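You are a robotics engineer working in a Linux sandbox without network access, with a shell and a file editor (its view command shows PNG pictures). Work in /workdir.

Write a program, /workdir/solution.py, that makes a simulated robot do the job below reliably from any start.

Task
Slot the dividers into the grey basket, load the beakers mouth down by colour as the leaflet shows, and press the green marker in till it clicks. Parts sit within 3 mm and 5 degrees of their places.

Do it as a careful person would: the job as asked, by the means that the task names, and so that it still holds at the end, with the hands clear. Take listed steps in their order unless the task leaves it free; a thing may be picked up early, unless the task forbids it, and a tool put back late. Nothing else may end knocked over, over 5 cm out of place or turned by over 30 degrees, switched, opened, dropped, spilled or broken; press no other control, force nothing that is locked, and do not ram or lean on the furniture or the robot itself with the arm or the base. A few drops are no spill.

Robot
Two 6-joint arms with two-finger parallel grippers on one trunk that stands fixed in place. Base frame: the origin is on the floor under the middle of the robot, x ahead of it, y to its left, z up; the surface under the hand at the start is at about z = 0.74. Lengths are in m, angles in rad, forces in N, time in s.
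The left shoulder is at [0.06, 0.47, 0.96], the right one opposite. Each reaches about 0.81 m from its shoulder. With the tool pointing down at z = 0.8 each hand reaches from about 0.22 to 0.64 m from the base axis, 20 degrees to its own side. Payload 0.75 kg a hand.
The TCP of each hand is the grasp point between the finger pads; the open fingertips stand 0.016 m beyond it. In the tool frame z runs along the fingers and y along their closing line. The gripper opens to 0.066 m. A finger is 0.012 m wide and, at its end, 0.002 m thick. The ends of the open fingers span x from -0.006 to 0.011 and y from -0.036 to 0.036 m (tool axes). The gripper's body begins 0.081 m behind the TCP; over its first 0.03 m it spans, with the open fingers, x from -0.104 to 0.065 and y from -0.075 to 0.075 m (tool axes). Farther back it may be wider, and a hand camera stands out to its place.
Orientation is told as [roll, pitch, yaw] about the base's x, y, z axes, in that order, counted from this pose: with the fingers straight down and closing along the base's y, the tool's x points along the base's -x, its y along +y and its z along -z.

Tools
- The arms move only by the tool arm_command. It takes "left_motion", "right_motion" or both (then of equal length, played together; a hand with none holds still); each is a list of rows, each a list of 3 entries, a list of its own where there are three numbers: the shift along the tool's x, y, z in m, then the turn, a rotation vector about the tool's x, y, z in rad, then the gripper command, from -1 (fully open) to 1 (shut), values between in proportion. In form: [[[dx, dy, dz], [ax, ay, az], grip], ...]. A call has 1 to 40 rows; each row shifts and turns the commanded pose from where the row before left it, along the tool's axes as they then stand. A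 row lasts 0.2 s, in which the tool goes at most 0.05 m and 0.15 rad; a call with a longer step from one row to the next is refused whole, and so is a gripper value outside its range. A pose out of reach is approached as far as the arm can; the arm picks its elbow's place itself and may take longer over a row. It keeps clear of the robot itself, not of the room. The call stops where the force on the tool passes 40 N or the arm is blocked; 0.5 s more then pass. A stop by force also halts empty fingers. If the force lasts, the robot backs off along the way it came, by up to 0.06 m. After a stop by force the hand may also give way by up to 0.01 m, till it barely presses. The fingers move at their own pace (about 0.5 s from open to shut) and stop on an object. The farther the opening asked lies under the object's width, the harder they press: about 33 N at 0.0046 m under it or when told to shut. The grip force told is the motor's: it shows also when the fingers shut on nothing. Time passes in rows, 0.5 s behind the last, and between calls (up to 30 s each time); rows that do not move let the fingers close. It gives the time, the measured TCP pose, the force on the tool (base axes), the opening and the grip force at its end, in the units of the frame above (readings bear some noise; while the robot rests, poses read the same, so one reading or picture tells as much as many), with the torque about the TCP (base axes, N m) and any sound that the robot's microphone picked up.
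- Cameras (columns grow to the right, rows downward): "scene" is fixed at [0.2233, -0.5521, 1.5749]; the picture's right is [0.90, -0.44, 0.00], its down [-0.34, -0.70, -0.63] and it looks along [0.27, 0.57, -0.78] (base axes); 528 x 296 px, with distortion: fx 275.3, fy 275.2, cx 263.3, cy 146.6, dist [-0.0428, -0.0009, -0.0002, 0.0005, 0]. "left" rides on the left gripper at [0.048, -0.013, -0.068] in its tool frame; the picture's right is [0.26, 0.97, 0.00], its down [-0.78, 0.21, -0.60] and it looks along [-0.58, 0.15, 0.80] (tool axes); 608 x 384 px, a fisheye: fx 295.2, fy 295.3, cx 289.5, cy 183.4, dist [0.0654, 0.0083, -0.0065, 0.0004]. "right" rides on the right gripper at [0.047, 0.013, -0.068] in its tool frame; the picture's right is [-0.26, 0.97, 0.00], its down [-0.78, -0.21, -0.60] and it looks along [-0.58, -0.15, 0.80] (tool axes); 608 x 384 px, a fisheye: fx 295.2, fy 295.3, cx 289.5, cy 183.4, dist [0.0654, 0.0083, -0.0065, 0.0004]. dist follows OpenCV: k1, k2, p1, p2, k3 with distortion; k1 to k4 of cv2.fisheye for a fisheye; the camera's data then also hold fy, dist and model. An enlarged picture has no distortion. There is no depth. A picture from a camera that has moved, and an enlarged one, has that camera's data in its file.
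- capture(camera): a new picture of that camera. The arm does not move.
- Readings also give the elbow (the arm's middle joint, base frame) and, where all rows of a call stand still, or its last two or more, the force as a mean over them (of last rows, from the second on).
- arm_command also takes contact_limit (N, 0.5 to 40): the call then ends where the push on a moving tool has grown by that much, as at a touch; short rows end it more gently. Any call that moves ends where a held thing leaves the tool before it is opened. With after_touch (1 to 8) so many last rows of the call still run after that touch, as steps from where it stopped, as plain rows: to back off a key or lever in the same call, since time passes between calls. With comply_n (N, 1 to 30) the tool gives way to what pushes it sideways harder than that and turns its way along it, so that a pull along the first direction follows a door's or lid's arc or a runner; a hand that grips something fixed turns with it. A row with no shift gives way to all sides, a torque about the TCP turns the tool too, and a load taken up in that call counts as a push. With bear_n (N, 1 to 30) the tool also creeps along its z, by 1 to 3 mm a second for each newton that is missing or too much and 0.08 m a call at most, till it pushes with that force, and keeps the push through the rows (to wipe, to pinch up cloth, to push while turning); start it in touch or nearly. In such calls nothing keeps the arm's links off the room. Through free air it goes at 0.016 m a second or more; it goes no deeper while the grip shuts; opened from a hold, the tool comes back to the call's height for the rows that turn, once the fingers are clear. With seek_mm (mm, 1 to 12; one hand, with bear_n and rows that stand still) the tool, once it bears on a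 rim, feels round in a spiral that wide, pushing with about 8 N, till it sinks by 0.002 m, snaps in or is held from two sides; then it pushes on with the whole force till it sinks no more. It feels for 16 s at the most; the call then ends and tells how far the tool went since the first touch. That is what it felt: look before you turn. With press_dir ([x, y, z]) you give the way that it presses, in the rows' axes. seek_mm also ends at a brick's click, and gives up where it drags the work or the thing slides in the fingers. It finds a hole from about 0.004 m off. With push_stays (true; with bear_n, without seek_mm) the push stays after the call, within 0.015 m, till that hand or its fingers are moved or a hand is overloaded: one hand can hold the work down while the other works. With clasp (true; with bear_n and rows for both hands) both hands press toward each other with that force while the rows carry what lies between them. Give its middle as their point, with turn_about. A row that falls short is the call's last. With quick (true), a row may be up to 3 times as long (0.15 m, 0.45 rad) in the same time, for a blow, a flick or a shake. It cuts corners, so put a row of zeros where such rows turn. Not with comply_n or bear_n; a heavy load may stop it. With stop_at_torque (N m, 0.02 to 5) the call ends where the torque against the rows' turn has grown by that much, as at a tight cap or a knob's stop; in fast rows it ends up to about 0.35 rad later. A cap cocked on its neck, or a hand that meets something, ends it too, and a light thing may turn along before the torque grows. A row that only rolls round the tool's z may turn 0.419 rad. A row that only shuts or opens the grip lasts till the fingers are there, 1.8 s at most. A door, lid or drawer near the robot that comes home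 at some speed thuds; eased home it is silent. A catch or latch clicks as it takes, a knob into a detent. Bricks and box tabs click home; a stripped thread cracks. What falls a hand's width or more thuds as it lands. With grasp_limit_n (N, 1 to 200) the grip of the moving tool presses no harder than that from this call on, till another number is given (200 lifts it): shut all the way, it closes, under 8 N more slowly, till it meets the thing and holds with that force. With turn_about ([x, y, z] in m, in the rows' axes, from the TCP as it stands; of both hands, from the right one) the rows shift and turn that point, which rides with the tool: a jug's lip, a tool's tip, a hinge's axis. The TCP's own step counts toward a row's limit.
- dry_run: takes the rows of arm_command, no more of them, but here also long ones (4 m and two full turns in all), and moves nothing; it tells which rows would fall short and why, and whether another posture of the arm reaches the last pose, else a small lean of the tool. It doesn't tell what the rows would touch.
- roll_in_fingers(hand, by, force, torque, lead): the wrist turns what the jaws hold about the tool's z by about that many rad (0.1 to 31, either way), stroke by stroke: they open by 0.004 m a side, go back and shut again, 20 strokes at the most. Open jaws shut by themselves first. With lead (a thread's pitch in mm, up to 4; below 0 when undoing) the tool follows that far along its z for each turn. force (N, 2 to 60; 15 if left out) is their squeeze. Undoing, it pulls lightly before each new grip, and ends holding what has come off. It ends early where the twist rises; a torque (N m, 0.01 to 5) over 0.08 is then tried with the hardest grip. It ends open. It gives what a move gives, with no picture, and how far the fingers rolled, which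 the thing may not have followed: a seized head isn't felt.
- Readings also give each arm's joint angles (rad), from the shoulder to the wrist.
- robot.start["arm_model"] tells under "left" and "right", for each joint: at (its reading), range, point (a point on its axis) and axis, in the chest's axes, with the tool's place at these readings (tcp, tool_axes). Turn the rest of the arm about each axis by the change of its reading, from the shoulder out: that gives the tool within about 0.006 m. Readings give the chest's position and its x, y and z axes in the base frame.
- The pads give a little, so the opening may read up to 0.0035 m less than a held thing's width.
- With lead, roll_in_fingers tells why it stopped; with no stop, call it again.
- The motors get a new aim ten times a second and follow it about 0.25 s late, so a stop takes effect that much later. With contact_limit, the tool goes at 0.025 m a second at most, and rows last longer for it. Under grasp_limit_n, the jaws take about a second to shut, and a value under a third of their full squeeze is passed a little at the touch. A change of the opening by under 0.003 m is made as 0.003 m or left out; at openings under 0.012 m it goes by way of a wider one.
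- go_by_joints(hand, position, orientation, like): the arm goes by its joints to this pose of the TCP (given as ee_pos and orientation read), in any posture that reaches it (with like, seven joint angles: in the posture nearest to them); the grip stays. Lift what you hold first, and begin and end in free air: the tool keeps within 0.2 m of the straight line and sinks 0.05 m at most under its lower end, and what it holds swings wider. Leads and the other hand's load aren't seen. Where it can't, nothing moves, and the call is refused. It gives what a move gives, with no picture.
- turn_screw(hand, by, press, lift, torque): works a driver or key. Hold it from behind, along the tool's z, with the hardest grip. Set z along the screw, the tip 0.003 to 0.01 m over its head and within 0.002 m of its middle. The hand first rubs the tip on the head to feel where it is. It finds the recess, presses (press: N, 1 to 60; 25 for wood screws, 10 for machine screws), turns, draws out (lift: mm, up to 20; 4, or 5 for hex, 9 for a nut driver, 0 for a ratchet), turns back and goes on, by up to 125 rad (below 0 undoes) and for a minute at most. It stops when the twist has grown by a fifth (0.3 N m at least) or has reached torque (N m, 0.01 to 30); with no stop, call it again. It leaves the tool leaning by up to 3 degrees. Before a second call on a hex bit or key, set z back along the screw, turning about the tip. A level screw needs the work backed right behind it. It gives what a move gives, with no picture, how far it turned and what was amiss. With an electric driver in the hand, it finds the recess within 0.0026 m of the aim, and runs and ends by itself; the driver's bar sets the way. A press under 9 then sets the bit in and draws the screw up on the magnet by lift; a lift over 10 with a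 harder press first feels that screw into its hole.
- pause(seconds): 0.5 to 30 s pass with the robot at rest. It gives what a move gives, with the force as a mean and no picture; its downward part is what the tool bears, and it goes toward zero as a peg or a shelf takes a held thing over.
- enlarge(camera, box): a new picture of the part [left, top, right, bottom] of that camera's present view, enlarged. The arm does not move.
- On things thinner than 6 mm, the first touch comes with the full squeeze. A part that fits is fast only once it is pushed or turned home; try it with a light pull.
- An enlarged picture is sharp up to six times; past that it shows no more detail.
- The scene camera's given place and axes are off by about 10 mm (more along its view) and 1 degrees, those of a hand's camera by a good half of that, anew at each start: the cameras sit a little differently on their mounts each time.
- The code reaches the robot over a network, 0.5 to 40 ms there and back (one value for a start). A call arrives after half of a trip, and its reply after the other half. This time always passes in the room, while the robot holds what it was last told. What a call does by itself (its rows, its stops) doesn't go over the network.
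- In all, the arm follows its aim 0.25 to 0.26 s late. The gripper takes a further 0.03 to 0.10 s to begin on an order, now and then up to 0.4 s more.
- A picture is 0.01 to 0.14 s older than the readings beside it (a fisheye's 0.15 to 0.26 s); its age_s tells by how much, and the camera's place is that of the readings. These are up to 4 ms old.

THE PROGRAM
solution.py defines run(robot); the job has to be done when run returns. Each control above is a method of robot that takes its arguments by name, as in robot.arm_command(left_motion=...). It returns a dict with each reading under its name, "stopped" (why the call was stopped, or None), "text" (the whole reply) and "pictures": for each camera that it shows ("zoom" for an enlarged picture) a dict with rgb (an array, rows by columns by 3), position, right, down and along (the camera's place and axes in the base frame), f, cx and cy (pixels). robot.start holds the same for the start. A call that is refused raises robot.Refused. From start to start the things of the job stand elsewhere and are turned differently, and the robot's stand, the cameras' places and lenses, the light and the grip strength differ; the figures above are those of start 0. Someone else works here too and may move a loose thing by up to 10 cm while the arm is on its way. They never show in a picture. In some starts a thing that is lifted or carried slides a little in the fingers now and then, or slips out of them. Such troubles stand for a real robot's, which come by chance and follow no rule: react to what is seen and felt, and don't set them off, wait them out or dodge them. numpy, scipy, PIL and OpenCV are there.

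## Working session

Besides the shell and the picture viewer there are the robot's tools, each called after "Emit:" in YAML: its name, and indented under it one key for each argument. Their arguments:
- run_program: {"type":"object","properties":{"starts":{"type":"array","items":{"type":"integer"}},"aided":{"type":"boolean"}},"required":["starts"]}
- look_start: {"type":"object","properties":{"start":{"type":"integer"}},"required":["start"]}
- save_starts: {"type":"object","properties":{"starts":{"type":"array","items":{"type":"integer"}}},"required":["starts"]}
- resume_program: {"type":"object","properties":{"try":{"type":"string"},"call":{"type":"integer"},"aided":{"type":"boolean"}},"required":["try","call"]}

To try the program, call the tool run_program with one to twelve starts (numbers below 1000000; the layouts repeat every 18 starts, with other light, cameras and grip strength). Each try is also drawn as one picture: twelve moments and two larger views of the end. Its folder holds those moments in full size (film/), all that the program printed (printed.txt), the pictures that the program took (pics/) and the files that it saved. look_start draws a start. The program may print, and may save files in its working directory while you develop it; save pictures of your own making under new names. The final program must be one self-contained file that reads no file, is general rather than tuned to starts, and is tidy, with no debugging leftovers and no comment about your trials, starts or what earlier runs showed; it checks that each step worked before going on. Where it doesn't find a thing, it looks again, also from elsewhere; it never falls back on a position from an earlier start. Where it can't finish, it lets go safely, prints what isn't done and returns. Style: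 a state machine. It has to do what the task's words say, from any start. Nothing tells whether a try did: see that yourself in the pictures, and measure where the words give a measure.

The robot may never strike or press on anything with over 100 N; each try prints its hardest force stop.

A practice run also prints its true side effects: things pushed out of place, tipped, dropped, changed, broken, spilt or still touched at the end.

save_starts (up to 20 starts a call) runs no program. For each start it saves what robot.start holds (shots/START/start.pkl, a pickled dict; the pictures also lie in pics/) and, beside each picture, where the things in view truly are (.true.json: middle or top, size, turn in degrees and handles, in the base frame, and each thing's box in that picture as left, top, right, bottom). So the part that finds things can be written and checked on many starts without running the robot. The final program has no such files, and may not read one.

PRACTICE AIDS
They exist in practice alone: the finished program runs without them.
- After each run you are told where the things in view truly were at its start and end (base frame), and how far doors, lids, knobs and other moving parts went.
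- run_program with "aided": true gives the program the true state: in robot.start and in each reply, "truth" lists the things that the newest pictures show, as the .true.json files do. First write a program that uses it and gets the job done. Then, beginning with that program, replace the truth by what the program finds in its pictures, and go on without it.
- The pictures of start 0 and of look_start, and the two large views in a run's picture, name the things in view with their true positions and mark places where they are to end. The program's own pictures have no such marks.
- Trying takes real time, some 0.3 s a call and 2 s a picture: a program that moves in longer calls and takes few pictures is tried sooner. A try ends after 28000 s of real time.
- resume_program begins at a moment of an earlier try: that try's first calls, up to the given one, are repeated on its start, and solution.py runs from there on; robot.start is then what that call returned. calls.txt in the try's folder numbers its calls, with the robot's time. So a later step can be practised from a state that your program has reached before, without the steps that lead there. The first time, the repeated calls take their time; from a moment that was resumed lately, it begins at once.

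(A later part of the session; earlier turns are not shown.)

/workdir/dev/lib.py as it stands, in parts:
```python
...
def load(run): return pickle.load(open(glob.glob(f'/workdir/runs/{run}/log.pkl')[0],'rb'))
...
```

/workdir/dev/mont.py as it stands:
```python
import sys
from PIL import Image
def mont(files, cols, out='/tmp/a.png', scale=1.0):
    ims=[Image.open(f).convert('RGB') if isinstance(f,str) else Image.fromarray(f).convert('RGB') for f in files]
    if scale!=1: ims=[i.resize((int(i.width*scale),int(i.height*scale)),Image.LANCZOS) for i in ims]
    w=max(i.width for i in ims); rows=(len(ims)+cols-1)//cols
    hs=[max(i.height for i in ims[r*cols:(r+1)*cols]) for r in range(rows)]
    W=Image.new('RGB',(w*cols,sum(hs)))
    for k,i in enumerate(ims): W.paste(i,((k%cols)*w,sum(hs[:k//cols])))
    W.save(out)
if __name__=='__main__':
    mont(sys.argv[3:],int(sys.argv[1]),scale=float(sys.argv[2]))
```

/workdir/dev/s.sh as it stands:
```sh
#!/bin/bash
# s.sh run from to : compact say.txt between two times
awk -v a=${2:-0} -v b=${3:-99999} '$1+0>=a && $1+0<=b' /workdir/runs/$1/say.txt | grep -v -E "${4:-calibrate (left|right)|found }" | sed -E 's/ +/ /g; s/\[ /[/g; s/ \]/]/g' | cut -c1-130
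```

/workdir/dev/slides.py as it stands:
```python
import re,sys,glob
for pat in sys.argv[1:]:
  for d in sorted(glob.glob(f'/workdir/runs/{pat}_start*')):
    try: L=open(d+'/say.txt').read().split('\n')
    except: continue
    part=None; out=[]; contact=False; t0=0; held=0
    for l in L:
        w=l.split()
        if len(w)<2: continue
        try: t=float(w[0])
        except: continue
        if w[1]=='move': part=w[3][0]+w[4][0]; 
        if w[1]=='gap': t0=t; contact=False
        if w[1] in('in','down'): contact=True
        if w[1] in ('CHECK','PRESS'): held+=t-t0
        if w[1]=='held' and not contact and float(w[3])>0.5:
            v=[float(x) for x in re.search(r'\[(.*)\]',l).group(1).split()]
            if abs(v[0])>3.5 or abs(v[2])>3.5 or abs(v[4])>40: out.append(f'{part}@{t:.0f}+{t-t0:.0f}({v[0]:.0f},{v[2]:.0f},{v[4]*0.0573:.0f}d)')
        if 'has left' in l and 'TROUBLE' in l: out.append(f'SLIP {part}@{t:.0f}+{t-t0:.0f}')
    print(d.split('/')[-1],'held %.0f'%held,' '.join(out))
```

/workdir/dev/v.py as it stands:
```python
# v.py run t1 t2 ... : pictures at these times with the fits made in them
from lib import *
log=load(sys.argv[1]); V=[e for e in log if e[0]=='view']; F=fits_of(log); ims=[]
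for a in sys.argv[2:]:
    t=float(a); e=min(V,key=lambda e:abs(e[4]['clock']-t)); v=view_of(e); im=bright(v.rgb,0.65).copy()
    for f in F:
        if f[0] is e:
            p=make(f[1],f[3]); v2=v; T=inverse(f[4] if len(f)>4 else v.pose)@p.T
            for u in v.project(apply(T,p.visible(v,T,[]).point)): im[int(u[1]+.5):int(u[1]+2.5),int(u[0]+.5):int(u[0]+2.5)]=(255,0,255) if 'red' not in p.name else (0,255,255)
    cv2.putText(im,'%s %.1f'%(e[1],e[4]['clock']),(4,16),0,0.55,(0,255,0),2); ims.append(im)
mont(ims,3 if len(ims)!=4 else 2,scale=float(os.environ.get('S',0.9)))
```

Emit:
run_program:
  starts: [38,43,45,46,47,48,49,50,51,52,53]
  aided: true

```text
start 38: the program ran to its end; ended at 1434 s after 1067 calls; force stops 0; side effects: none; picture: runs/021_start38/film.png
truly, at the start (base frame, m): grey beaker basket middle [0.463, 0.072, 0.766], turned -12.0 degrees; long black divider middle [0.468, 0.375, 0.768], turned -98.0 degrees; short white divider middle [0.519, 0.368, 0.768], turned 82.0 degrees; long black divider middle [0.571, 0.361, 0.768], turned -98.0 degrees; short white divider middle [0.622, 0.354, 0.768], turned 82.0 degrees; blue beaker middle [0.324, -0.151, 0.784], turned 68.0 degrees; blue beaker middle [0.463, -0.245, 0.784], turned 58.0 degrees; blue beaker middle [0.668, -0.354, 0.784], turned 114.0 degrees; yellow beaker middle [0.343, -0.236, 0.784], turned 84.0 degrees; yellow beaker middle [0.484, -0.375, 0.784], turned 100.0 degrees; yellow beaker middle [0.578, -0.131, 0.784], turned 84.0 degrees; red beaker middle [0.346, -0.371, 0.784], turned 122.0 degrees; red beaker middle [0.444, -0.152, 0.784], turned 89.0 degrees; red beaker middle [0.562, -0.271, 0.784], turned 112.0 degrees; green marker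 middle [0.365, 0.322, 0.756], turned -79.0 degrees; marker block middle [0.365, 0.322, 0.747], turned -79.0 degrees
truly, at the end (base frame, m): grey beaker basket middle [0.466, 0.068, 0.766], turned -11.0 degrees; long black divider middle [0.476, 0.115, 0.768], turned -12.0 degrees; short white divider middle [0.433, 0.088, 0.768], turned 78.0 degrees; long black divider middle [0.462, 0.047, 0.768], turned -11.0 degrees; short white divider middle [0.506, 0.073, 0.768], turned 78.0 degrees; blue beaker middle [0.557, 0.136, 0.79], turned 94.0 degrees; blue beaker middle [0.482, 0.15, 0.79], turned 113.0 degrees; blue beaker middle [0.409, 0.165, 0.79], turned 171.0 degrees; yellow beaker middle [0.544, 0.066, 0.79], turned 108.0 degrees; yellow beaker middle [0.396, 0.095, 0.79], turned 145.0 degrees; yellow beaker middle [0.468, 0.08, 0.79], turned 105.0 degrees; red beaker middle [0.381, 0.026, 0.79], turned 145.0 degrees; red beaker middle [0.455, 0.011, 0.79], turned 100.0 degrees; red beaker middle [0.529, -0.002, 0.79], turned 134.0 degrees; green marker middle [0.445, -0.039, 0.795], turned 22.0 degrees; marker block middle [0.364, 0.322, 0.747], turned -79.0 degrees

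start 43: the program ran to its end; ended at 1683 s after 1254 calls; force stops 0; side effects: none; picture: runs/021_start43/film.png
truly, at the start (base frame, m): grey beaker basket middle [0.524, 0.048, 0.766], turned -110.0 degrees; long black divider middle [0.426, 0.365, 0.768], turned -105.0 degrees; short white divider middle [0.477, 0.351, 0.768], turned 75.0 degrees; long black divider middle [0.527, 0.337, 0.768], turned -105.0 degrees; short white divider middle [0.577, 0.324, 0.768], turned 75.0 degrees; blue beaker middle [0.315, -0.143, 0.784], turned 112.0 degrees; blue beaker middle [0.466, -0.25, 0.784], turned 86.0 degrees; blue beaker middle [0.678, -0.263, 0.784], turned 76.0 degrees; yellow beaker middle [0.355, -0.234, 0.784], turned 86.0 degrees; yellow beaker middle [0.467, -0.371, 0.784], turned 74.0 degrees; yellow beaker middle [0.591, -0.165, 0.784], turned 77.0 degrees; red beaker middle [0.335, -0.36, 0.784], turned 100.0 degrees; red beaker middle [0.458, -0.161, 0.784], turned 104.0 degrees; red beaker middle [0.569, -0.297, 0.784], turned 79.0 degrees; green marker middle [0.321, 0.321, 0.756], turned -92.0 degrees; marker block middle [0.321, 0.321, 0.747], turned -92.0 degrees
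truly, at the end (base frame, m): grey beaker basket middle [0.486, 0.045, 0.766], turned -91.0 degrees; long black divider middle [0.463, 0.046, 0.768], turned -91.0 degrees; short white divider middle [0.499, 0.082, 0.768], turned 179.0 degrees; long black divider middle [0.533, 0.045, 0.768], turned -91.0 degrees; short white divider middle [0.498, 0.007, 0.768], turned 179.0 degrees; blue beaker middle [0.569, 0.044, 0.79], turned 111.0 degrees; blue beaker middle [0.569, 0.12, 0.79], turned 152.0 degrees; blue beaker middle [0.568, -0.033, 0.79], turned 98.0 degrees; yellow beaker middle [0.498, 0.12, 0.79], turned 152.0 degrees; yellow beaker middle [0.498, -0.031, 0.79], turned 107.0 degrees; yellow beaker middle [0.499, 0.045, 0.79], turned 109.0 degrees; red beaker middle [0.429, 0.12, 0.79], turned 166.0 degrees; red beaker middle [0.428, -0.028, 0.79], turned 114.0 degrees; red beaker middle [0.429, 0.046, 0.79], turned 112.0 degrees; green marker middle [0.376, 0.047, 0.795], turned -93.0 degrees; divider stand middle [0.501, 0.344, 0.75], turned -105.0 degrees

start 45: the program ran to its end; ended at 1292 s after 953 calls; force stops 0; side effects: none; picture: runs/021_start45/film.png
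truly, at the start (base frame, m): grey beaker basket middle [0.529, 0.044, 0.766], turned 161.0 degrees; long black divider middle [0.545, 0.354, 0.768], turned -82.0 degrees; short white divider middle [0.597, 0.361, 0.768], turned 98.0 degrees; long black divider middle [0.648, 0.369, 0.768], turned -82.0 degrees; short white divider middle [0.7, 0.376, 0.768], turned 98.0 degrees; blue beaker middle [0.362, -0.162, 0.784], turned 106.0 degrees; blue beaker middle [0.525, -0.247, 0.784], turned 119.0 degrees; blue beaker middle [0.693, -0.323, 0.784], turned 87.0 degrees; yellow beaker middle [0.404, -0.246, 0.784], turned 83.0 degrees; yellow beaker middle [0.551, -0.364, 0.784], turned 106.0 degrees; yellow beaker middle [0.627, -0.172, 0.784], turned 93.0 degrees; red beaker middle [0.429, -0.389, 0.784], turned 97.0 degrees; red beaker middle [0.531, -0.155, 0.784], turned 90.0 degrees; red beaker middle [0.75, -0.197, 0.784], turned 93.0 degrees; green marker middle [0.442, 0.291, 0.756], turned -111.0 degrees; marker block middle [0.442, 0.291, 0.747], turned -111.0 degrees
truly, at the end (base frame, m): grey beaker basket middle [0.496, 0.073, 0.766], turned 178.0 degrees; long black divider middle [0.497, 0.096, 0.768], turned -2.0 degrees; short white divider middle [0.459, 0.061, 0.768], turned 88.0 degrees; long black divider middle [0.494, 0.026, 0.768], turned -2.0 degrees; short white divider middle [0.533, 0.06, 0.768], turned 88.0 degrees; blue beaker middle [0.418, -0.007, 0.79], turned 115.0 degrees; blue beaker middle [0.493, -0.01, 0.79], turned 140.0 degrees; blue beaker middle [0.568, -0.011, 0.79], turned 118.0 degrees; yellow beaker middle [0.57, 0.059, 0.79], turned 127.0 degrees; yellow beaker middle [0.42, 0.063, 0.79], turned 161.0 degrees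; yellow beaker middle [0.495, 0.062, 0.79], turned 137.0 degrees; red beaker middle [0.498, 0.131, 0.79], turned 162.0 degrees; red beaker middle [0.422, 0.132, 0.79], turned 156.0 degrees; red beaker middle [0.572, 0.13, 0.79], turned 34.0 degrees; green marker middle [0.5, 0.183, 0.795], turned -158.0 degrees; marker block middle [0.442, 0.291, 0.747], turned -111.0 degrees

start 46: the program ran to its end; ended at 1647 s after 1236 calls; force stops 0; side effects: none; picture: runs/021_start46/film.png
truly, at the start (base frame, m): grey beaker basket middle [0.537, 0.049, 0.766], turned -74.0 degrees; long black divider middle [0.442, 0.436, 0.768], turned -126.0 degrees; short white divider middle [0.485, 0.406, 0.768], turned 54.0 degrees; long black divider middle [0.527, 0.375, 0.768], turned -126.0 degrees; short white divider middle [0.569, 0.345, 0.768], turned 54.0 degrees; blue beaker middle [0.322, -0.097, 0.784], turned 84.0 degrees; blue beaker middle [0.475, -0.257, 0.784], turned 82.0 degrees; blue beaker middle [0.658, -0.352, 0.784], turned 116.0 degrees; yellow beaker middle [0.336, -0.255, 0.784], turned 66.0 degrees; yellow beaker middle [0.562, -0.341, 0.784], turned 72.0 degrees; yellow beaker middle [0.595, -0.172, 0.784], turned 90.0 degrees; red beaker middle [0.42, -0.357, 0.784], turned 114.0 degrees; red beaker middle [0.462, -0.16, 0.784], turned 92.0 degrees; red beaker middle [0.682, -0.231, 0.784], turned 63.0 degrees; green marker middle [0.313, 0.279, 0.756], turned -76.0 degrees; marker block middle [0.313, 0.279, 0.747], turned -76.0 degrees
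truly, at the end (base frame, m): grey beaker basket middle [0.482, 0.112, 0.766], turned -67.0 degrees; long black divider middle [0.462, 0.103, 0.768], turned 113.0 degrees; short white divider middle [0.478, 0.152, 0.768], turned 23.0 degrees; long black divider middle [0.526, 0.131, 0.768], turned 113.0 degrees; short white divider middle [0.509, 0.082, 0.768], turned 23.0 degrees; blue beaker middle [0.588, 0.076, 0.79], turned 109.0 degrees; blue beaker middle [0.53, 0.213, 0.79], turned 116.0 degrees; blue beaker middle [0.559, 0.144, 0.79], turned 162.0 degrees; yellow beaker middle [0.494, 0.117, 0.79], turned 123.0 degrees; yellow beaker middle [0.465, 0.186, 0.79], turned 150.0 degrees; yellow beaker middle [0.524, 0.049, 0.79], turned 102.0 degrees; red beaker middle [0.399, 0.158, 0.79], turned -179.0 degrees; red beaker middle [0.46, 0.02, 0.79], turned 104.0 degrees; red beaker middle [0.429, 0.09, 0.79], turned 110.0 degrees; green marker middle [0.381, 0.069, 0.795], turned -41.0 degrees; divider stand middle [0.508, 0.393, 0.75], turned -126.0 degrees
pick: the left hand has missed the basket

start 47: the program ran to its end; ended at 1460 s after 1115 calls; force stops 0; side effects: none; picture: runs/021_start47/film.png
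truly, at the start (base frame, m): grey beaker basket middle [0.508, -0.013, 0.766], turned -100.0 degrees; long black divider middle [0.443, 0.275, 0.768], turned -75.0 degrees; short white divider middle [0.493, 0.288, 0.768], turned 105.0 degrees; long black divider middle [0.544, 0.301, 0.768], turned -75.0 degrees; short white divider middle [0.594, 0.314, 0.768], turned 105.0 degrees; blue beaker middle [0.32, -0.224, 0.784], turned 70.0 degrees; blue beaker middle [0.458, -0.33, 0.784], turned 92.0 degrees; blue beaker middle [0.68, -0.45, 0.784], turned 111.0 degrees; yellow beaker middle [0.316, -0.342, 0.784], turned 120.0 degrees; yellow beaker middle [0.469, -0.433, 0.784], turned 97.0 degrees; yellow beaker middle [0.611, -0.244, 0.784], turned 64.0 degrees; red beaker middle [0.33, -0.431, 0.784], turned 87.0 degrees; red beaker middle [0.485, -0.218, 0.784], turned 89.0 degrees; red beaker middle [0.621, -0.347, 0.784], turned 87.0 degrees; green marker middle [0.323, 0.199, 0.756], turned -61.0 degrees; marker block middle [0.323, 0.199, 0.747], turned -61.0 degrees
truly, at the end (base frame, m): grey beaker basket middle [0.48, 0.016, 0.766], turned -94.0 degrees; long black divider middle [0.458, 0.018, 0.768], turned -94.0 degrees; short white divider middle [0.49, -0.022, 0.768], turned -4.0 degrees; long black divider middle [0.528, 0.013, 0.768], turned -94.0 degrees; short white divider middle [0.495, 0.053, 0.768], turned 176.0 degrees; blue beaker middle [0.567, 0.085, 0.79], turned 106.0 degrees; blue beaker middle [0.558, -0.065, 0.79], turned 112.0 degrees; blue beaker middle [0.562, 0.01, 0.79], turned 148.0 degrees; yellow beaker middle [0.498, 0.09, 0.79], turned -174.0 degrees; yellow beaker middle [0.488, -0.06, 0.79], turned 127.0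 degrees; yellow beaker middle [0.493, 0.014, 0.79], turned 94.0 degrees; red beaker middle [0.418, -0.055, 0.79], turned 117.0 degrees; red beaker middle [0.423, 0.019, 0.79], turned 107.0 degrees; red beaker middle [0.429, 0.094, 0.79], turned 139.0 degrees; green marker middle [0.37, 0.024, 0.795], turned -49.0 degrees; black filter handle middle [0.35, 0.6, 0.765], turned -90.0 degrees
set: the blue beaker has left the left hand

start 48: the program ran to its end; ended at 1248 s after 928 calls; force stops 0; side effects: none; picture: runs/021_start48/film.png
truly, at the start (base frame, m): grey beaker basket middle [0.409, 0.058, 0.766], turned -90.0 degrees; long black divider middle [0.446, 0.386, 0.768], turned -122.0 degrees; short white divider middle [0.49, 0.358, 0.768], turned 58.0 degrees; long black divider middle [0.534, 0.331, 0.768], turned -122.0 degrees; short white divider middle [0.578, 0.303, 0.768], turned 58.0 degrees; blue beaker middle [0.318, -0.137, 0.784], turned 78.0 degrees; blue beaker middle [0.435, -0.24, 0.784], turned 105.0 degrees; blue beaker middle [0.53, -0.364, 0.784], turned 87.0 degrees; yellow beaker middle [0.283, -0.243, 0.784], turned 91.0 degrees; yellow beaker middle [0.445, -0.336, 0.784], turned 90.0 degrees; yellow beaker middle [0.517, -0.152, 0.784], turned 92.0 degrees; red beaker middle [0.333, -0.354, 0.784], turned 102.0 degrees; red beaker middle [0.433, -0.124, 0.784], turned 82.0 degrees; red beaker middle [0.545, -0.234, 0.784], turned 93.0 degrees; green marker middle [0.331, 0.291, 0.756], turned -104.0 degrees; marker block middle [0.331, 0.291, 0.747], turned -104.0 degrees
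truly, at the end (base frame, m): grey beaker basket middle [0.409, 0.058, 0.766], turned -90.0 degrees; long black divider middle [0.457, 0.058, 0.768], turned 90.0 degrees; short white divider middle [0.422, 0.021, 0.768], turned 0.0 degrees; long black divider middle [0.387, 0.058, 0.768], turned 90.0 degrees; short white divider middle [0.422, 0.095, 0.768], turned 0.0 degrees; blue beaker middle [0.492, 0.135, 0.79], turned 112.0 degrees; blue beaker middle [0.492, -0.019, 0.79], turned 116.0 degrees; blue beaker middle [0.492, 0.058, 0.79], turned 157.0 degrees; yellow beaker middle [0.423, 0.134, 0.79], turned 113.0 degrees; yellow beaker middle [0.423, -0.016, 0.79], turned 118.0 degrees; yellow beaker middle [0.422, 0.058, 0.79], turned 112.0 degrees; red beaker middle [0.352, -0.016, 0.79], turned 124.0 degrees; red beaker middle [0.352, 0.059, 0.79], turned 94.0 degrees; red beaker middle [0.352, 0.133, 0.79], turned 138.0 degrees; green marker middle [0.299, 0.058, 0.795], turned -93.0 degrees; marker block middle [0.332, 0.29, 0.747], turned -104.0 degrees

start 49: the program ran to its end; ended at 1476 s after 1070 calls; force stops 0; side effects: none; picture: runs/021_start49/film.png
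truly, at the start (base frame, m): grey beaker basket middle [0.517, 0.223, 0.766], turned -91.0 degrees; long black divider middle [0.398, 0.499, 0.768], turned -89.0 degrees; short white divider middle [0.45, 0.5, 0.768], turned 91.0 degrees; long black divider middle [0.502, 0.501, 0.768], turned -89.0 degrees; short white divider middle [0.554, 0.502, 0.768], turned 91.0 degrees; blue beaker middle [0.4, 0.041, 0.784], turned 104.0 degrees; blue beaker middle [0.474, -0.108, 0.784], turned 79.0 degrees; blue beaker middle [0.595, -0.229, 0.784], turned 101.0 degrees; yellow beaker middle [0.362, -0.101, 0.784], turned 72.0 degrees; yellow beaker middle [0.467, -0.192, 0.784], turned 81.0 degrees; yellow beaker middle [0.574, 0.003, 0.784], turned 111.0 degrees; red beaker middle [0.352, -0.218, 0.784], turned 98.0 degrees; red beaker middle [0.482, -0.023, 0.784], turned 84.0 degrees; red beaker middle [0.617, -0.094, 0.784], turned 85.0 degrees; green marker middle [0.295, 0.349, 0.756], turned -101.0 degrees; marker block middle [0.295, 0.349, 0.747], turned -101.0 degrees
truly, at the end (base frame, m): grey beaker basket middle [0.52, 0.222, 0.766], turned -91.0 degrees; long black divider middle [0.498, 0.223, 0.768], turned 89.0 degrees; short white divider middle [0.532, 0.185, 0.768], turned -1.0 degrees; long black divider middle [0.568, 0.221, 0.768], turned 89.0 degrees; short white divider middle [0.534, 0.259, 0.768], turned -1.0 degrees; blue beaker middle [0.601, 0.145, 0.79], turned 115.0 degrees; blue beaker middle [0.603, 0.22, 0.79], turned 146.0 degrees; blue beaker middle [0.605, 0.295, 0.79], turned 166.0 degrees; yellow beaker middle [0.533, 0.222, 0.79], turned 94.0 degrees; yellow beaker middle [0.534, 0.296, 0.79], turned 146.0 degrees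; yellow beaker middle [0.531, 0.147, 0.79], turned 132.0 degrees; red beaker middle [0.464, 0.298, 0.79], turned 130.0 degrees; red beaker middle [0.461, 0.148, 0.79], turned 84.0 degrees; red beaker middle [0.462, 0.223, 0.79], turned 129.0 degrees; green marker middle [0.41, 0.225, 0.795], turned -103.0 degrees; divider stand middle [0.476, 0.501, 0.75], turned -89.0 degrees

start 50: the program ran to its end; ended at 1321 s after 985 calls; force stops 0; side effects: none; picture: runs/021_start50/film.png
truly, at the start (base frame, m): grey beaker basket middle [0.504, -0.025, 0.766], turned -76.0 degrees; long black divider middle [0.424, 0.298, 0.768], turned -108.0 degrees; short white divider middle [0.474, 0.282, 0.768], turned 72.0 degrees; long black divider middle [0.523, 0.267, 0.768], turned -108.0 degrees; short white divider middle [0.573, 0.251, 0.768], turned 72.0 degrees; blue beaker middle [0.315, -0.222, 0.784], turned 85.0 degrees; blue beaker middle [0.491, -0.332, 0.784], turned 91.0 degrees; blue beaker middle [0.636, -0.464, 0.784], turned 98.0 degrees; yellow beaker middle [0.378, -0.308, 0.784], turned 84.0 degrees; yellow beaker middle [0.493, -0.427, 0.784], turned 57.0 degrees; yellow beaker middle [0.576, -0.263, 0.784], turned 77.0 degrees; red beaker middle [0.361, -0.466, 0.784], turned 120.0 degrees; red beaker middle [0.491, -0.242, 0.784], turned 104.0 degrees; red beaker middle [0.656, -0.298, 0.784], turned 91.0 degrees; green marker middle [0.296, 0.084, 0.756], turned -97.0 degrees; marker block middle [0.296, 0.084, 0.747], turned -97.0 degrees
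truly, at the end (base frame, m): grey beaker basket middle [0.468, -0.004, 0.766], turned -99.0 degrees; long black divider middle [0.446, -0.001, 0.768], turned -99.0 degrees; short white divider middle [0.486, 0.031, 0.768], turned 171.0 degrees; long black divider middle [0.515, -0.012, 0.768], turned 81.0 degrees; short white divider middle [0.474, -0.043, 0.768], turned 171.0 degrees; blue beaker middle [0.562, 0.058, 0.79], turned 97.0 degrees; blue beaker middle [0.538, -0.091, 0.79], turned 104.0 degrees; blue beaker middle [0.55, -0.017, 0.79], turned 146.0 degrees; yellow beaker middle [0.469, -0.08, 0.79], turned 96.0 degrees; yellow beaker middle [0.481, -0.006, 0.79], turned 104.0 degrees; yellow beaker middle [0.492, 0.069, 0.79], turned 112.0 degrees; red beaker middle [0.399, -0.069, 0.79], turned 155.0 degrees; red beaker middle [0.412, 0.006, 0.79], turned 115.0 degrees; red beaker middle [0.423, 0.079, 0.79], turned 138.0 degrees; green marker middle [0.359, 0.013, 0.794], turned -84.0 degrees; black filter handle middle [0.35, 0.6, 0.765], turned -90.0 degrees

start 51: the program ran to its end; ended at 1777 s after 1338 calls; force stops 0; side effects: none; picture: runs/021_start51/film.png
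truly, at the start (base frame, m): grey beaker basket middle [0.532, 0.062, 0.766], turned 22.0 degrees; long black divider middle [0.521, 0.358, 0.768], turned -89.0 degrees; short white divider middle [0.573, 0.359, 0.768], turned 91.0 degrees; long black divider middle [0.625, 0.359, 0.768], turned -89.0 degrees; short white divider middle [0.677, 0.36, 0.768], turned 91.0 degrees; blue beaker middle [0.407, -0.158, 0.784], turned 61.0 degrees; blue beaker middle [0.501, -0.249, 0.784], turned 93.0 degrees; blue beaker middle [0.653, -0.324, 0.784], turned 86.0 degrees; yellow beaker middle [0.41, -0.261, 0.784], turned 85.0 degrees; yellow beaker middle [0.549, -0.355, 0.784], turned 83.0 degrees; yellow beaker middle [0.647, -0.173, 0.784], turned 92.0 degrees; red beaker middle [0.449, -0.381, 0.784], turned 65.0 degrees; red beaker middle [0.505, -0.153, 0.784], turned 82.0 degrees; red beaker middle [0.631, -0.247, 0.784], turned 90.0 degrees; green marker middle [0.373, 0.268, 0.756], turned -109.0 degrees; marker block middle [0.373, 0.268, 0.747], turned -109.0 degrees
truly, at the end (base frame, m): grey beaker basket middle [0.449, 0.083, 0.766], turned 10.0 degrees; long black divider middle [0.441, 0.13, 0.768], turned 10.0 degrees; short white divider middle [0.41, 0.09, 0.768], turned 100.0 degrees; long black divider middle [0.453, 0.062, 0.768], turned 10.0 degrees; short white divider middle [0.484, 0.103, 0.768], turned 99.0 degrees; blue beaker middle [0.436, 0.165, 0.79], turned 92.0 degrees; blue beaker middle [0.51, 0.177, 0.79], turned 148.0 degrees; blue beaker middle [0.362, 0.151, 0.79], turned 119.0 degrees; yellow beaker middle [0.522, 0.108, 0.79], turned 118.0 degrees; yellow beaker middle [0.374, 0.083, 0.79], turned 125.0 degrees;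 yellow beaker middle [0.448, 0.096, 0.79], turned 90.0 degrees; red beaker middle [0.385, 0.016, 0.79], turned 108.0 degrees; red beaker middle [0.459, 0.026, 0.79], turned 103.0 degrees; red beaker middle [0.534, 0.039, 0.79], turned 111.0 degrees; green marker middle [0.468, -0.024, 0.799], turned -23.0 degrees; marker block middle [0.371, 0.268, 0.747], turned -109.0 degrees
pick: the left hand has missed the basket

start 52: the program ran to its end; ended at 2602 s after 1953 calls; force stops 0; side effects: none; picture: runs/021_start52/film.png
truly, at the start (base frame, m): grey beaker basket middle [0.467, 0.033, 0.766], turned -88.0 degrees; long black divider middle [0.45, 0.316, 0.768], turned -83.0 degrees; short white divider middle [0.502, 0.322, 0.768], turned 97.0 degrees; long black divider middle [0.554, 0.328, 0.768], turned -83.0 degrees; short white divider middle [0.605, 0.335, 0.768], turned 97.0 degrees; blue beaker middle [0.287, -0.149, 0.784], turned 112.0 degrees; blue beaker middle [0.414, -0.287, 0.784], turned 96.0 degrees; blue beaker middle [0.627, -0.371, 0.784], turned 81.0 degrees; yellow beaker middle [0.33, -0.282, 0.784], turned 76.0 degrees; yellow beaker middle [0.5, -0.421, 0.784], turned 113.0 degrees; yellow beaker middle [0.527, -0.148, 0.784], turned 79.0 degrees; red beaker middle [0.324, -0.388, 0.784], turned 122.0 degrees; red beaker middle [0.399, -0.19, 0.784], turned 86.0 degrees; red beaker middle [0.501, -0.267, 0.784], turned 91.0 degrees; green marker middle [0.336, 0.219, 0.756], turned -116.0 degrees; marker block middle [0.336, 0.219, 0.747], turned -116.0 degrees
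truly, at the end (base frame, m): grey beaker basket middle [0.457, 0.044, 0.766], turned -89.0 degrees; long black divider middle [0.435, 0.044, 0.768], turned -89.0 degrees; short white divider middle [0.469, 0.083, 0.768], turned -179.0 degrees; long black divider middle [0.505, 0.045, 0.768], turned -89.0 degrees; short white divider middle [0.47, 0.006, 0.768], turned -179.0 degrees; blue beaker middle [0.287, -0.149, 0.784], turned 112.0 degrees; blue beaker middle [0.396, -0.273, 0.766], turned -52.0 degrees; blue beaker middle [0.627, -0.371, 0.784], turned 81.0 degrees; yellow beaker middle [0.33, -0.282, 0.784], turned 76.0 degrees; yellow beaker middle [0.5, -0.421, 0.784], turned 113.0 degrees; yellow beaker middle [0.527, -0.148, 0.784], turned 79.0 degrees; red beaker middle [0.324, -0.388, 0.784], turned 122.0 degrees; red beaker middle [0.399, -0.19, 0.784], turned 86.0 degrees; red beaker middle [0.501, -0.267, 0.784], turned 91.0 degrees; green marker middle [0.336, 0.219, 0.756], turned -116.0 degrees; marker block middle [0.336, 0.219, 0.747], turned -116.0 degrees
set: the blue beaker has left the right hand
lf.look(arm)
  File "solution.py", line 1842, in look
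    view, other = arm.look(points), self.other(arm)
                  ~~~~~~~~^^^^^^^^
  File "solution.py", line 2581, in _logged_look
    v = _look(self, box)
  File "solution.py", line 1342, in look
    self.wait()
    ~~~~~~~~~^^
  File "solution.py", line 1322, in wait
    self._take(self.robot.pause(seconds=seconds))
               ~~~~~~~~~~~~~~~~^^^^^^^^^^^^^^^^^
  File "solution.py", line 2597, in call
    if s.clock > 2600: raise RuntimeError('too long')
                       ^^^^^^^^^^^^^^^^^^^^^^^^^^^^^^
RuntimeError: too long

start 53: the program ran to its end; ended at 874 s after 636 calls; force stops 0; side effects: none; picture: runs/021_start53/film.png
truly, at the start (base frame, m): grey beaker basket middle [0.392, 0.024, 0.766], turned -3.0 degrees; long black divider middle [0.407, 0.28, 0.768], turned -53.0 degrees; short white divider middle [0.448, 0.312, 0.768], turned 127.0 degrees; long black divider middle [0.49, 0.343, 0.768], turned -53.0 degrees; short white divider middle [0.531, 0.375, 0.768], turned 127.0 degrees; blue beaker middle [0.302, -0.149, 0.784], turned 91.0 degrees; blue beaker middle [0.42, -0.235, 0.784], turned 101.0 degrees; blue beaker middle [0.531, -0.367, 0.784], turned 85.0 degrees; yellow beaker middle [0.313, -0.257, 0.784], turned 98.0 degrees; yellow beaker middle [0.445, -0.346, 0.784], turned 68.0 degrees; yellow beaker middle [0.584, -0.142, 0.784], turned 59.0 degrees; red beaker middle [0.336, -0.372, 0.784], turned 98.0 degrees; red beaker middle [0.445, -0.151, 0.784], turned 88.0 degrees; red beaker middle [0.56, -0.275, 0.784], turned 119.0 degrees; green marker middle [0.283, 0.202, 0.756], turned -66.0 degrees; marker block middle [0.283, 0.202, 0.747], turned -66.0 degrees
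truly, at the end (base frame, m): grey beaker basket middle [0.392, 0.024, 0.766], turned -3.0 degrees; long black divider middle [0.395, 0.072, 0.768], turned -3.0 degrees; short white divider middle [0.431, 0.035, 0.768], turned 87.0 degrees; long black divider middle [0.391, 0.003, 0.768], turned -3.0 degrees; short white divider middle [0.356, 0.039, 0.768], turned 87.0 degrees; blue beaker middle [0.471, 0.103, 0.79], turned 127.0 degrees; blue beaker middle [0.365, -0.176, 0.766], turned 31.0 degrees; blue beaker middle [0.397, 0.107, 0.79], turned 147.0 degrees; yellow beaker middle [0.313, -0.257, 0.784], turned 98.0 degrees; yellow beaker middle [0.445, -0.346, 0.784], turned 68.0 degrees; yellow beaker middle [0.584, -0.142, 0.784], turned 59.0 degrees; red beaker middle [0.336, -0.372, 0.784], turned 98.0 degrees; red beaker middle [0.445, -0.151, 0.784], turned 88.0 degrees; red beaker middle [0.56, -0.275, 0.784], turned 119.0 degrees; green marker middle [0.283, 0.202, 0.756], turned -66.0 degrees; steel baffle middle [0.465, 0.631, 0.749], turned -90.0 degrees
set: the blue beaker has left the right hand
not done: a blue beaker is not in its place
not done: a yellow beaker is not in its place
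not done: a yellow beaker is not in its place
not done: a yellow beaker is not in its place
not done: a red beaker is not in its place
not done: a red beaker is not in its place
not done: a red beaker is not in its place
not done: a green marker is not in its place
```

```bash
cd /workdir; python3 dev/sum.py 021 | sed 's/TRUTH.*//' | cut -c1-420; python3 dev/slides.py 021 | cut -c1-200; dev/s.sh 021_start51 1660 1777 'settle|basket (left|right)|sight' | cut -c1-170
```

```text
021_start38  SC@133 KL3x2=0.0 KL0=0.0 WL6=0.0 WL-3=0.0 ~bR0 bL3=2.3! bL0=0.9 ^bR11=1.2! bL0=1.0 bL26 (776 gone blue) bL17=1.9 ~yR0 yL14=2.0 yR29=0.8 yR20=1.2 rR23=3.5! rR23=1.7 rR14=1.6 rR6=1.2 IN@1288 ML-23=0.0 IN@1396 FI@1429 1434.3 

021_start43  SC@142 BL0 KL14=2.6! KL17=0.0 KL0=0.0 WL17=0.0 WL0=0.0 BL0 ~bR0 bL14=0.8 bR26=2.1 bL26=2.8! bL29=1.4 ~yR0 yL0=2.2 yR11=2.5! yR14=1.7 yR29=2.1! yL11=1.2 ~rR0 rL0=1.9 rR3=1.3 rR17=1.3 IN@1444 yL0=1.7 IN@1538 ML0x2=0.0 IN@1649 FI@1678 1683.3 

021_start45  SC@126 BL0 KL14=0.0 KL0=0.0 WL17=0.0 WL0=0.0 bR29=1.1 bR17=0.7 bR6=0.4 ~yR0 yL26=0.5 yR32=1.6 yR20=1.1 ~rR0 rL26=1.1 ~rR49 rL26=1.6 rR34=0.7 IN@1138 ML0=0.0 IN@1241 FI@1287 1291.5 

021_start46  SC@125 BL0 <192 left hand has missed basket> KL3=0.0 KL0=0.0 WL9=0.0 WL0=0.0 ^bR17 (552 gone green)=0.6! bL11=1.4 ^bR17=0.6! bL11=1.6 bL23=2.3! bL26=2.2 ~yR0 yL0=2.3! yL0=0.4 ~yR0 yL0=1.2 yR32=2.5! yL17=0.7 ~rR0 rL0=0.9 rR17=0.7 rR26=1.1 IN@1457 bL26=0.8 IN@1531 ML0=0.0 IN@1620 FI@1642 1647.0 

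021_start47  SC@142 BR0 BL0 KL29=0.0 KL9=0.0 WL-23=1.9 WL9=0.0 ~bR0 bL17=5.7! bL17=3.3! bL17 (714 thud ) <714 blue beaker has left left hand> SC@722 bR34=0.7 bR20=1.3 ~yR0 yL3=2.4! yL3=0.1 yR23=1.1 yR9=0.9 rR11=0.2 rR0=0.5 rR29=1.8 IN@1308 ML0=0.0 IN@1421 FI@1455 1459.8 

021_start48  SC@142 KL0=0.0 KL0=0.0 WL0=0.0 WL0=0.0 bR14=1.5 ^bR0 (542 gone blue) bR32=0.8 bL20=1.9 ^yR0=0.8! yL0=1.4 yR6=0.9 yR17=1.0 rR0=1.0 rR11=1.9 rR26=2.2! rL0=0.6 IN@1122 ML0=0.0 IN@1219 FI@1243 1248.4 

021_start49  SC@139 KL-3=0.0 KL-3=0.0 WL-3=0.0 WL0x2=0.0 ~bR0 bL9=0.8 ~bR6 bL3=1.0 bL14=1.4 ~yR0 yL0=0.2 yL32=2.3! yL3=0.4 yL17=0.7 ~rR26 rL0=0.4 ~rR0 rL0=0.7 rL20=1.0 IN@1354 ML0=0.0 IN@1443 FI@1471 1475.7 

021_start50  SC@136 BL0 KL34=0.0 KL11=0.0 BR0 WL11x3=0.0 WL29=0.0 ^bR0=1.3! bL20=1.0 bR23=1.8 bR11=1.3 yR14=0.8 yR29=1.0 yR0=1.1 rR6=1.6 rR23=1.0 rR0=0.6 IN@1183 ML0=0.0 IN@1287 FI@1316 1320.9 

021_start51  SC@133 BL0 <184 left hand has missed basket> KL6=0.0 KL-3=0.0 WL11=0.0 WL0x2=0.0 BL0 ^bR6=0.9! bL0=1.5 ^bR6=1.5! bL0=0.8 bR32=6.5! bL0=2.7! bL0=1.4 ^yR6=1.6! yL6=1.7 yR29=2.4! yL0=2.4! yL0=1.2 yR17=4.3! yL0=2.6! yL0=1.5 rR32=1.9 rR17=2.2! rL9=2.4! rL9=1.9 rR6=1.3 IN@1619 ML-17x2=0.0 IN@1746 FI@1771 1776.7 

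021_start52  SC@125 BR0 KL14=0.0 KL0=0.0 WL14=0.0 WL0=0.0 ~bR0 (494 gone blue) ~bR0 <513 blue beaker has left right hand> SC@524 SC@567 SC@610 ~bR0 SC@633 SC@674 SC@717 ~bR0 SC@740 SC@780 SC@824 ~bR0 SC@846 SC@886 SC@930 ~bR0 (952 gone blue) SC@952 SC@993 SC@1036 ~bR0 (1057 gone blue) SC@1057 SC@1097 SC@1141 ~bR0 SC@1164 SC@1204 SC@1247 ~bR0 SC@1270 SC@1310 SC@1354 ~bR0 SC@1376 SC@1416 SC@1460 ~bR0 SC@1482 SC@1522 SC

021_start53  SC@141 KL0=0.0 KL0=0.0 WL0=0.0 WL0=0.0 bL23=0.9 bR26=5.2! bL0=0.8 bR17 <680 blue beaker has left right hand> SC@693 SC@735 SC@778 SC@821 FI@868 873.5 

021_start38 held 637 
021_start43 held 712 
021_start45 held 548 
021_start46 held 702 wd@465+17(4,2,1d)
021_start47 held 617 SLIP bb@714+4 rb@1274+16(-1,-5,0d) gm@1380+15(0,-4,0d)
021_start48 held 529 wd@380+17(-1,-5,0d) bb@574+14(-1,4,-1d)
021_start49 held 643 
021_start50 held 592 
021_start51 held 783 
021_start52 held 180 SLIP bb@514+3
021_start53 held 268 bb@576+14(2,-20,-2d) bb@578+16(-0,-14,-3d) SLIP bb@680+3
1661.8 gap 20.400000000000002 [0.5 -0.26 -0.1 -5.37 -1.89 2.08]
1663.4 INSERT
1680.7 held left 0.97 144 [-0.61 0.2 1.01 -2.21 -1.63 -0.]
1689.5 held left 0.97 144 [0. -0. -0. 0.78 2.95 -0.]
1701.1 held left 0.98 146 [0. -0. 0.07 -1.45 -8.94 0.]
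1701.1 in [-1.77 1.84 -9.72 10.24 6.25 1.24] [-1.92 -1.47 9.79]
1707.9 held left 0.97 145 [0.01 -0.01 -0.02 -0.12 0.12 0.]
1722.3 held left 0.98 144 [-0. -0.01 0.09 4.13 -48.41 0.]
1722.3 in [-1.26 1.75 -6.63 9.55 6.57 1.41] [-0.95 -0.88 6.74]
1724.8 PRESS
1729.6 socket 0.89 162 [-1.67 1.37 6.08]
1735.8 push 6 [-1.84 -3.71 2.65 -14.16 6.49 2.55] [2.7, -2.4, 9.6]
1737.3 push 12 [-1.06 -5.45 3.18 -27.29 11.84 6.52] [-0.1, -2.5, 14.6]
1738.8 push 17 [-0.94 -5.78 3.51 -30.01 16.14 8.13] [8.6, -11.3, 21.2]
1740.4 push 22 [-0.27 -7.42 3.83 -43.06 21.71 11.16] [4.7, -6.7, 24.1]
1741.9 push 27 [0.33 -8.64 4.12 -48.04 19.74 16.28] [7.2, -10.9, 28.7]
1746.7 socket 0.87 108 [0.46 1.1 0.72]
1746.7 placed green marker [0] 0.0007208737542298074
1746.7 CHOOSE
1746.7 INSPECT
1771.2 CHOOSE
1771.2 FINISH
1776.7 TRUTH 69.4 0.7 0.8/180 75.4/180 1.5/180 73.9/180 148.9/180 76.3/180 1.3/180 73.7/180 151.1/180 76.1/180 1.5/180 4.7/5
1776.7 wall 1033
```

```bash
cd /workdir/dev && S=0.8 python3 v.py 021_start51 1729.6 1746.7; cp /tmp/a.png /tmp/b.png; python3 - <<'E'
from lib import *
log=load('021_start51')
for e in log:
    if e[0]=='view' and e[5] and e[4]['clock']>1720:
        for t in e[5]:
            if t['name']=='green marker': print(e[4]['clock'],e[1],t['centre'],t['tilt'],end=' | ')
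print()
for r in ('021_start52','021_start53','021_start47'):
    log=load(r); on=False; n=0
    for e in log:
        if e[0]=='note' and e[1]=='say' and 'has left' in e[2]: on=True; print(e[2])
        if on and e[0]=='note' and e[1]=='truth':
            print([(t['centre'],t['tilt'],t['yaw'],t['size']) for t in e[2] if 'blue' in t['name']]); break
E
cd ..; dev/s.sh 021_start53 555 682 'settle|basket (left|right)|sight.*False' | cut -c1-170; dev/s.sh 021_start52 490 515 'settle|basket (left|right)|sight.*False' | cut -c1-170
```

```text
1722.3 left [0.469, -0.026, 0.801] 2 | 1728.4 left [0.469, -0.026, 0.801] 2 | 1729.6 right [0.469, -0.026, 0.801] 2 | 1746.7 left [0.468, -0.024, 0.799] 5 | 1761.1 left [0.468, -0.024, 0.799] 5 | 1763.9 left [0.468, -0.024, 0.799] 5 | 1767.0 left [0.468, -0.024, 0.799] 5 | 1771.2 left [0.468, -0.024, 0.799] 5 | 
 513.9 TROUBLE the blue beaker has left the right hand
[([0.287, -0.149, 0.784], 180, 112.0, [0.057, 0.057, 0.088]), ([0.396, -0.273, 0.767], 87, -43.0, [0.057, 0.057, 0.088]), ([0.627, -0.371, 0.784], 180, 81.0, [0.057, 0.057, 0.088])]
 680.3 TROUBLE the blue beaker has left the right hand
[([0.471, 0.103, 0.79], 180, 127.0, [0.057, 0.057, 0.088]), ([0.365, -0.176, 0.766], 86, 31.0, [0.057, 0.057, 0.088]), ([0.397, 0.107, 0.79], 180, 147.0, [0.057, 0.057, 0.088])]
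 714.2 TROUBLE the blue beaker has left the left hand
[([0.567, 0.085, 0.79], 180, 106.0, [0.057, 0.057, 0.088]), ([0.458, -0.33, 0.784], 180, 92.0, [0.057, 0.057, 0.088]), ([0.68, -0.45, 0.784], 180, 111.0, [0.057, 0.057, 0.088])]
 562.0 gap 47.1 [-0.5 -0.22 -0.35 -6.95 -5.31 -5.6]
 564.1 SET
 576.3 held right 0.59 37 [2.04 -1.73 -19.64 -3.65 -35.86 1.99]
 577.8 held left 0.78 59 [-0.03 -0.23 -13.85 -1.83 -45.19 -0.04]
 577.8 feet [5.96 -2.96 97.46]
 577.8 socket 0.00 0 [-0. -0. 0.]
 582.0 held right 0.43 28 [6.23 -1.1 -9.83 -1.4 -10.72 1.11]
 583.4 held left 0.77 58 [0.27 -0.05 1.14 -1.67 0.6 0.]
 583.4 feet [0.46 -1.61 62.97]
 597.7 down [-2.28 -2.83 -6.9 -11.36 3.09 3.94]
 598.6 CHECK
 609.2 socket 0.00 0 [0. -0. -0.]
 609.2 sight green marker 0.76 84 [1. 1.] [0.14 -0.84 0. 0. 0. -0.] True
 609.2 found green marker [281.42 204.31 754.]
 609.2 sight blue beaker 0.89 101 [1. 1.] [1.93 -4.86 0. 0. 0. 0.] True
 609.2 placed blue beaker [5.23 0.] False
 609.2 CHOOSE
 609.2 move left blue beaker from [400.51 109.54 746.] to [395.29 109.83 746.] final tilt 0.00
 609.2 PICK
 624.6 sight blue beaker 0.85 117 [1. 1.] [-0.5 0.65 0. 0. 0. 0.] True
 631.5 gap 45.5 [0.34 0.01 -1.44 2.8 1.97 5.01]
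 633.1 SET
 640.6 held left 0.96 108 [0.04 0.23 1.12 0.07 -2.09 4.66]
 645.0 held left 0.97 111 [0.07 -0.01 -0.16 0.79 1.13 1.78]
 649.4 down [-0.29 0.12 -0.28 0.16 -1.85 0.5]
 650.3 CHECK
 660.4 sight blue beaker 0.81 127 [1. 1.] [0.64 0.53 0. 0. 0. -0.] True
 660.4 placed blue beaker [0.83 0.] True
 660.4 CHOOSE
 660.4 move right blue beaker from [422.12 -231.77 740.] to [320.46 112.52 746.] final tilt 0.30
 660.4 PICK
 672.9 sight blue beaker 0.95 152 [1. 1.] [-1.98 -0.68 0. 0. 0. -0.01] True
 677.2 gap 46.9 [0.76 -0.64 1.59 -2.43 -0.71 1.29]
 678.8 SET
 680.3 [right stopped in row 5 (right hand): the held thing left the tool; the commanded pose is now the measured one]
 680.3 TROUBLE the blue beaker has left the right hand
 680.3 RECOVER
 494.7 gone blue beaker [416.92 -288.72 740.]
 494.7 sight blue beaker 0.88 105 [1. 1.] [-2.79 0.88 0. 0. 0. 0.01] True
 494.7 found blue beaker [402.7 -368.94 740.]
 494.7 CHOOSE
 494.7 move right blue beaker from [402.7 -368.94 740.] to [260. -2.3 740.] tilt 0.00
 494.7 PICK
 504.5 sight blue beaker 0.97 159 [1. 1.] [1.18 -0.11 0. 0. 0. -0.01] True
 510.7 gap 47.1 [-0.6 -0.07 0.18 -0.27 2.81 6.22]
 512.2 SET
 513.9 [right stopped in row 6 (right hand): the held thing left the tool; the commanded pose is now the measured one]
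 513.9 TROUBLE the blue beaker has left the right hand
 513.9 RECOVER
```

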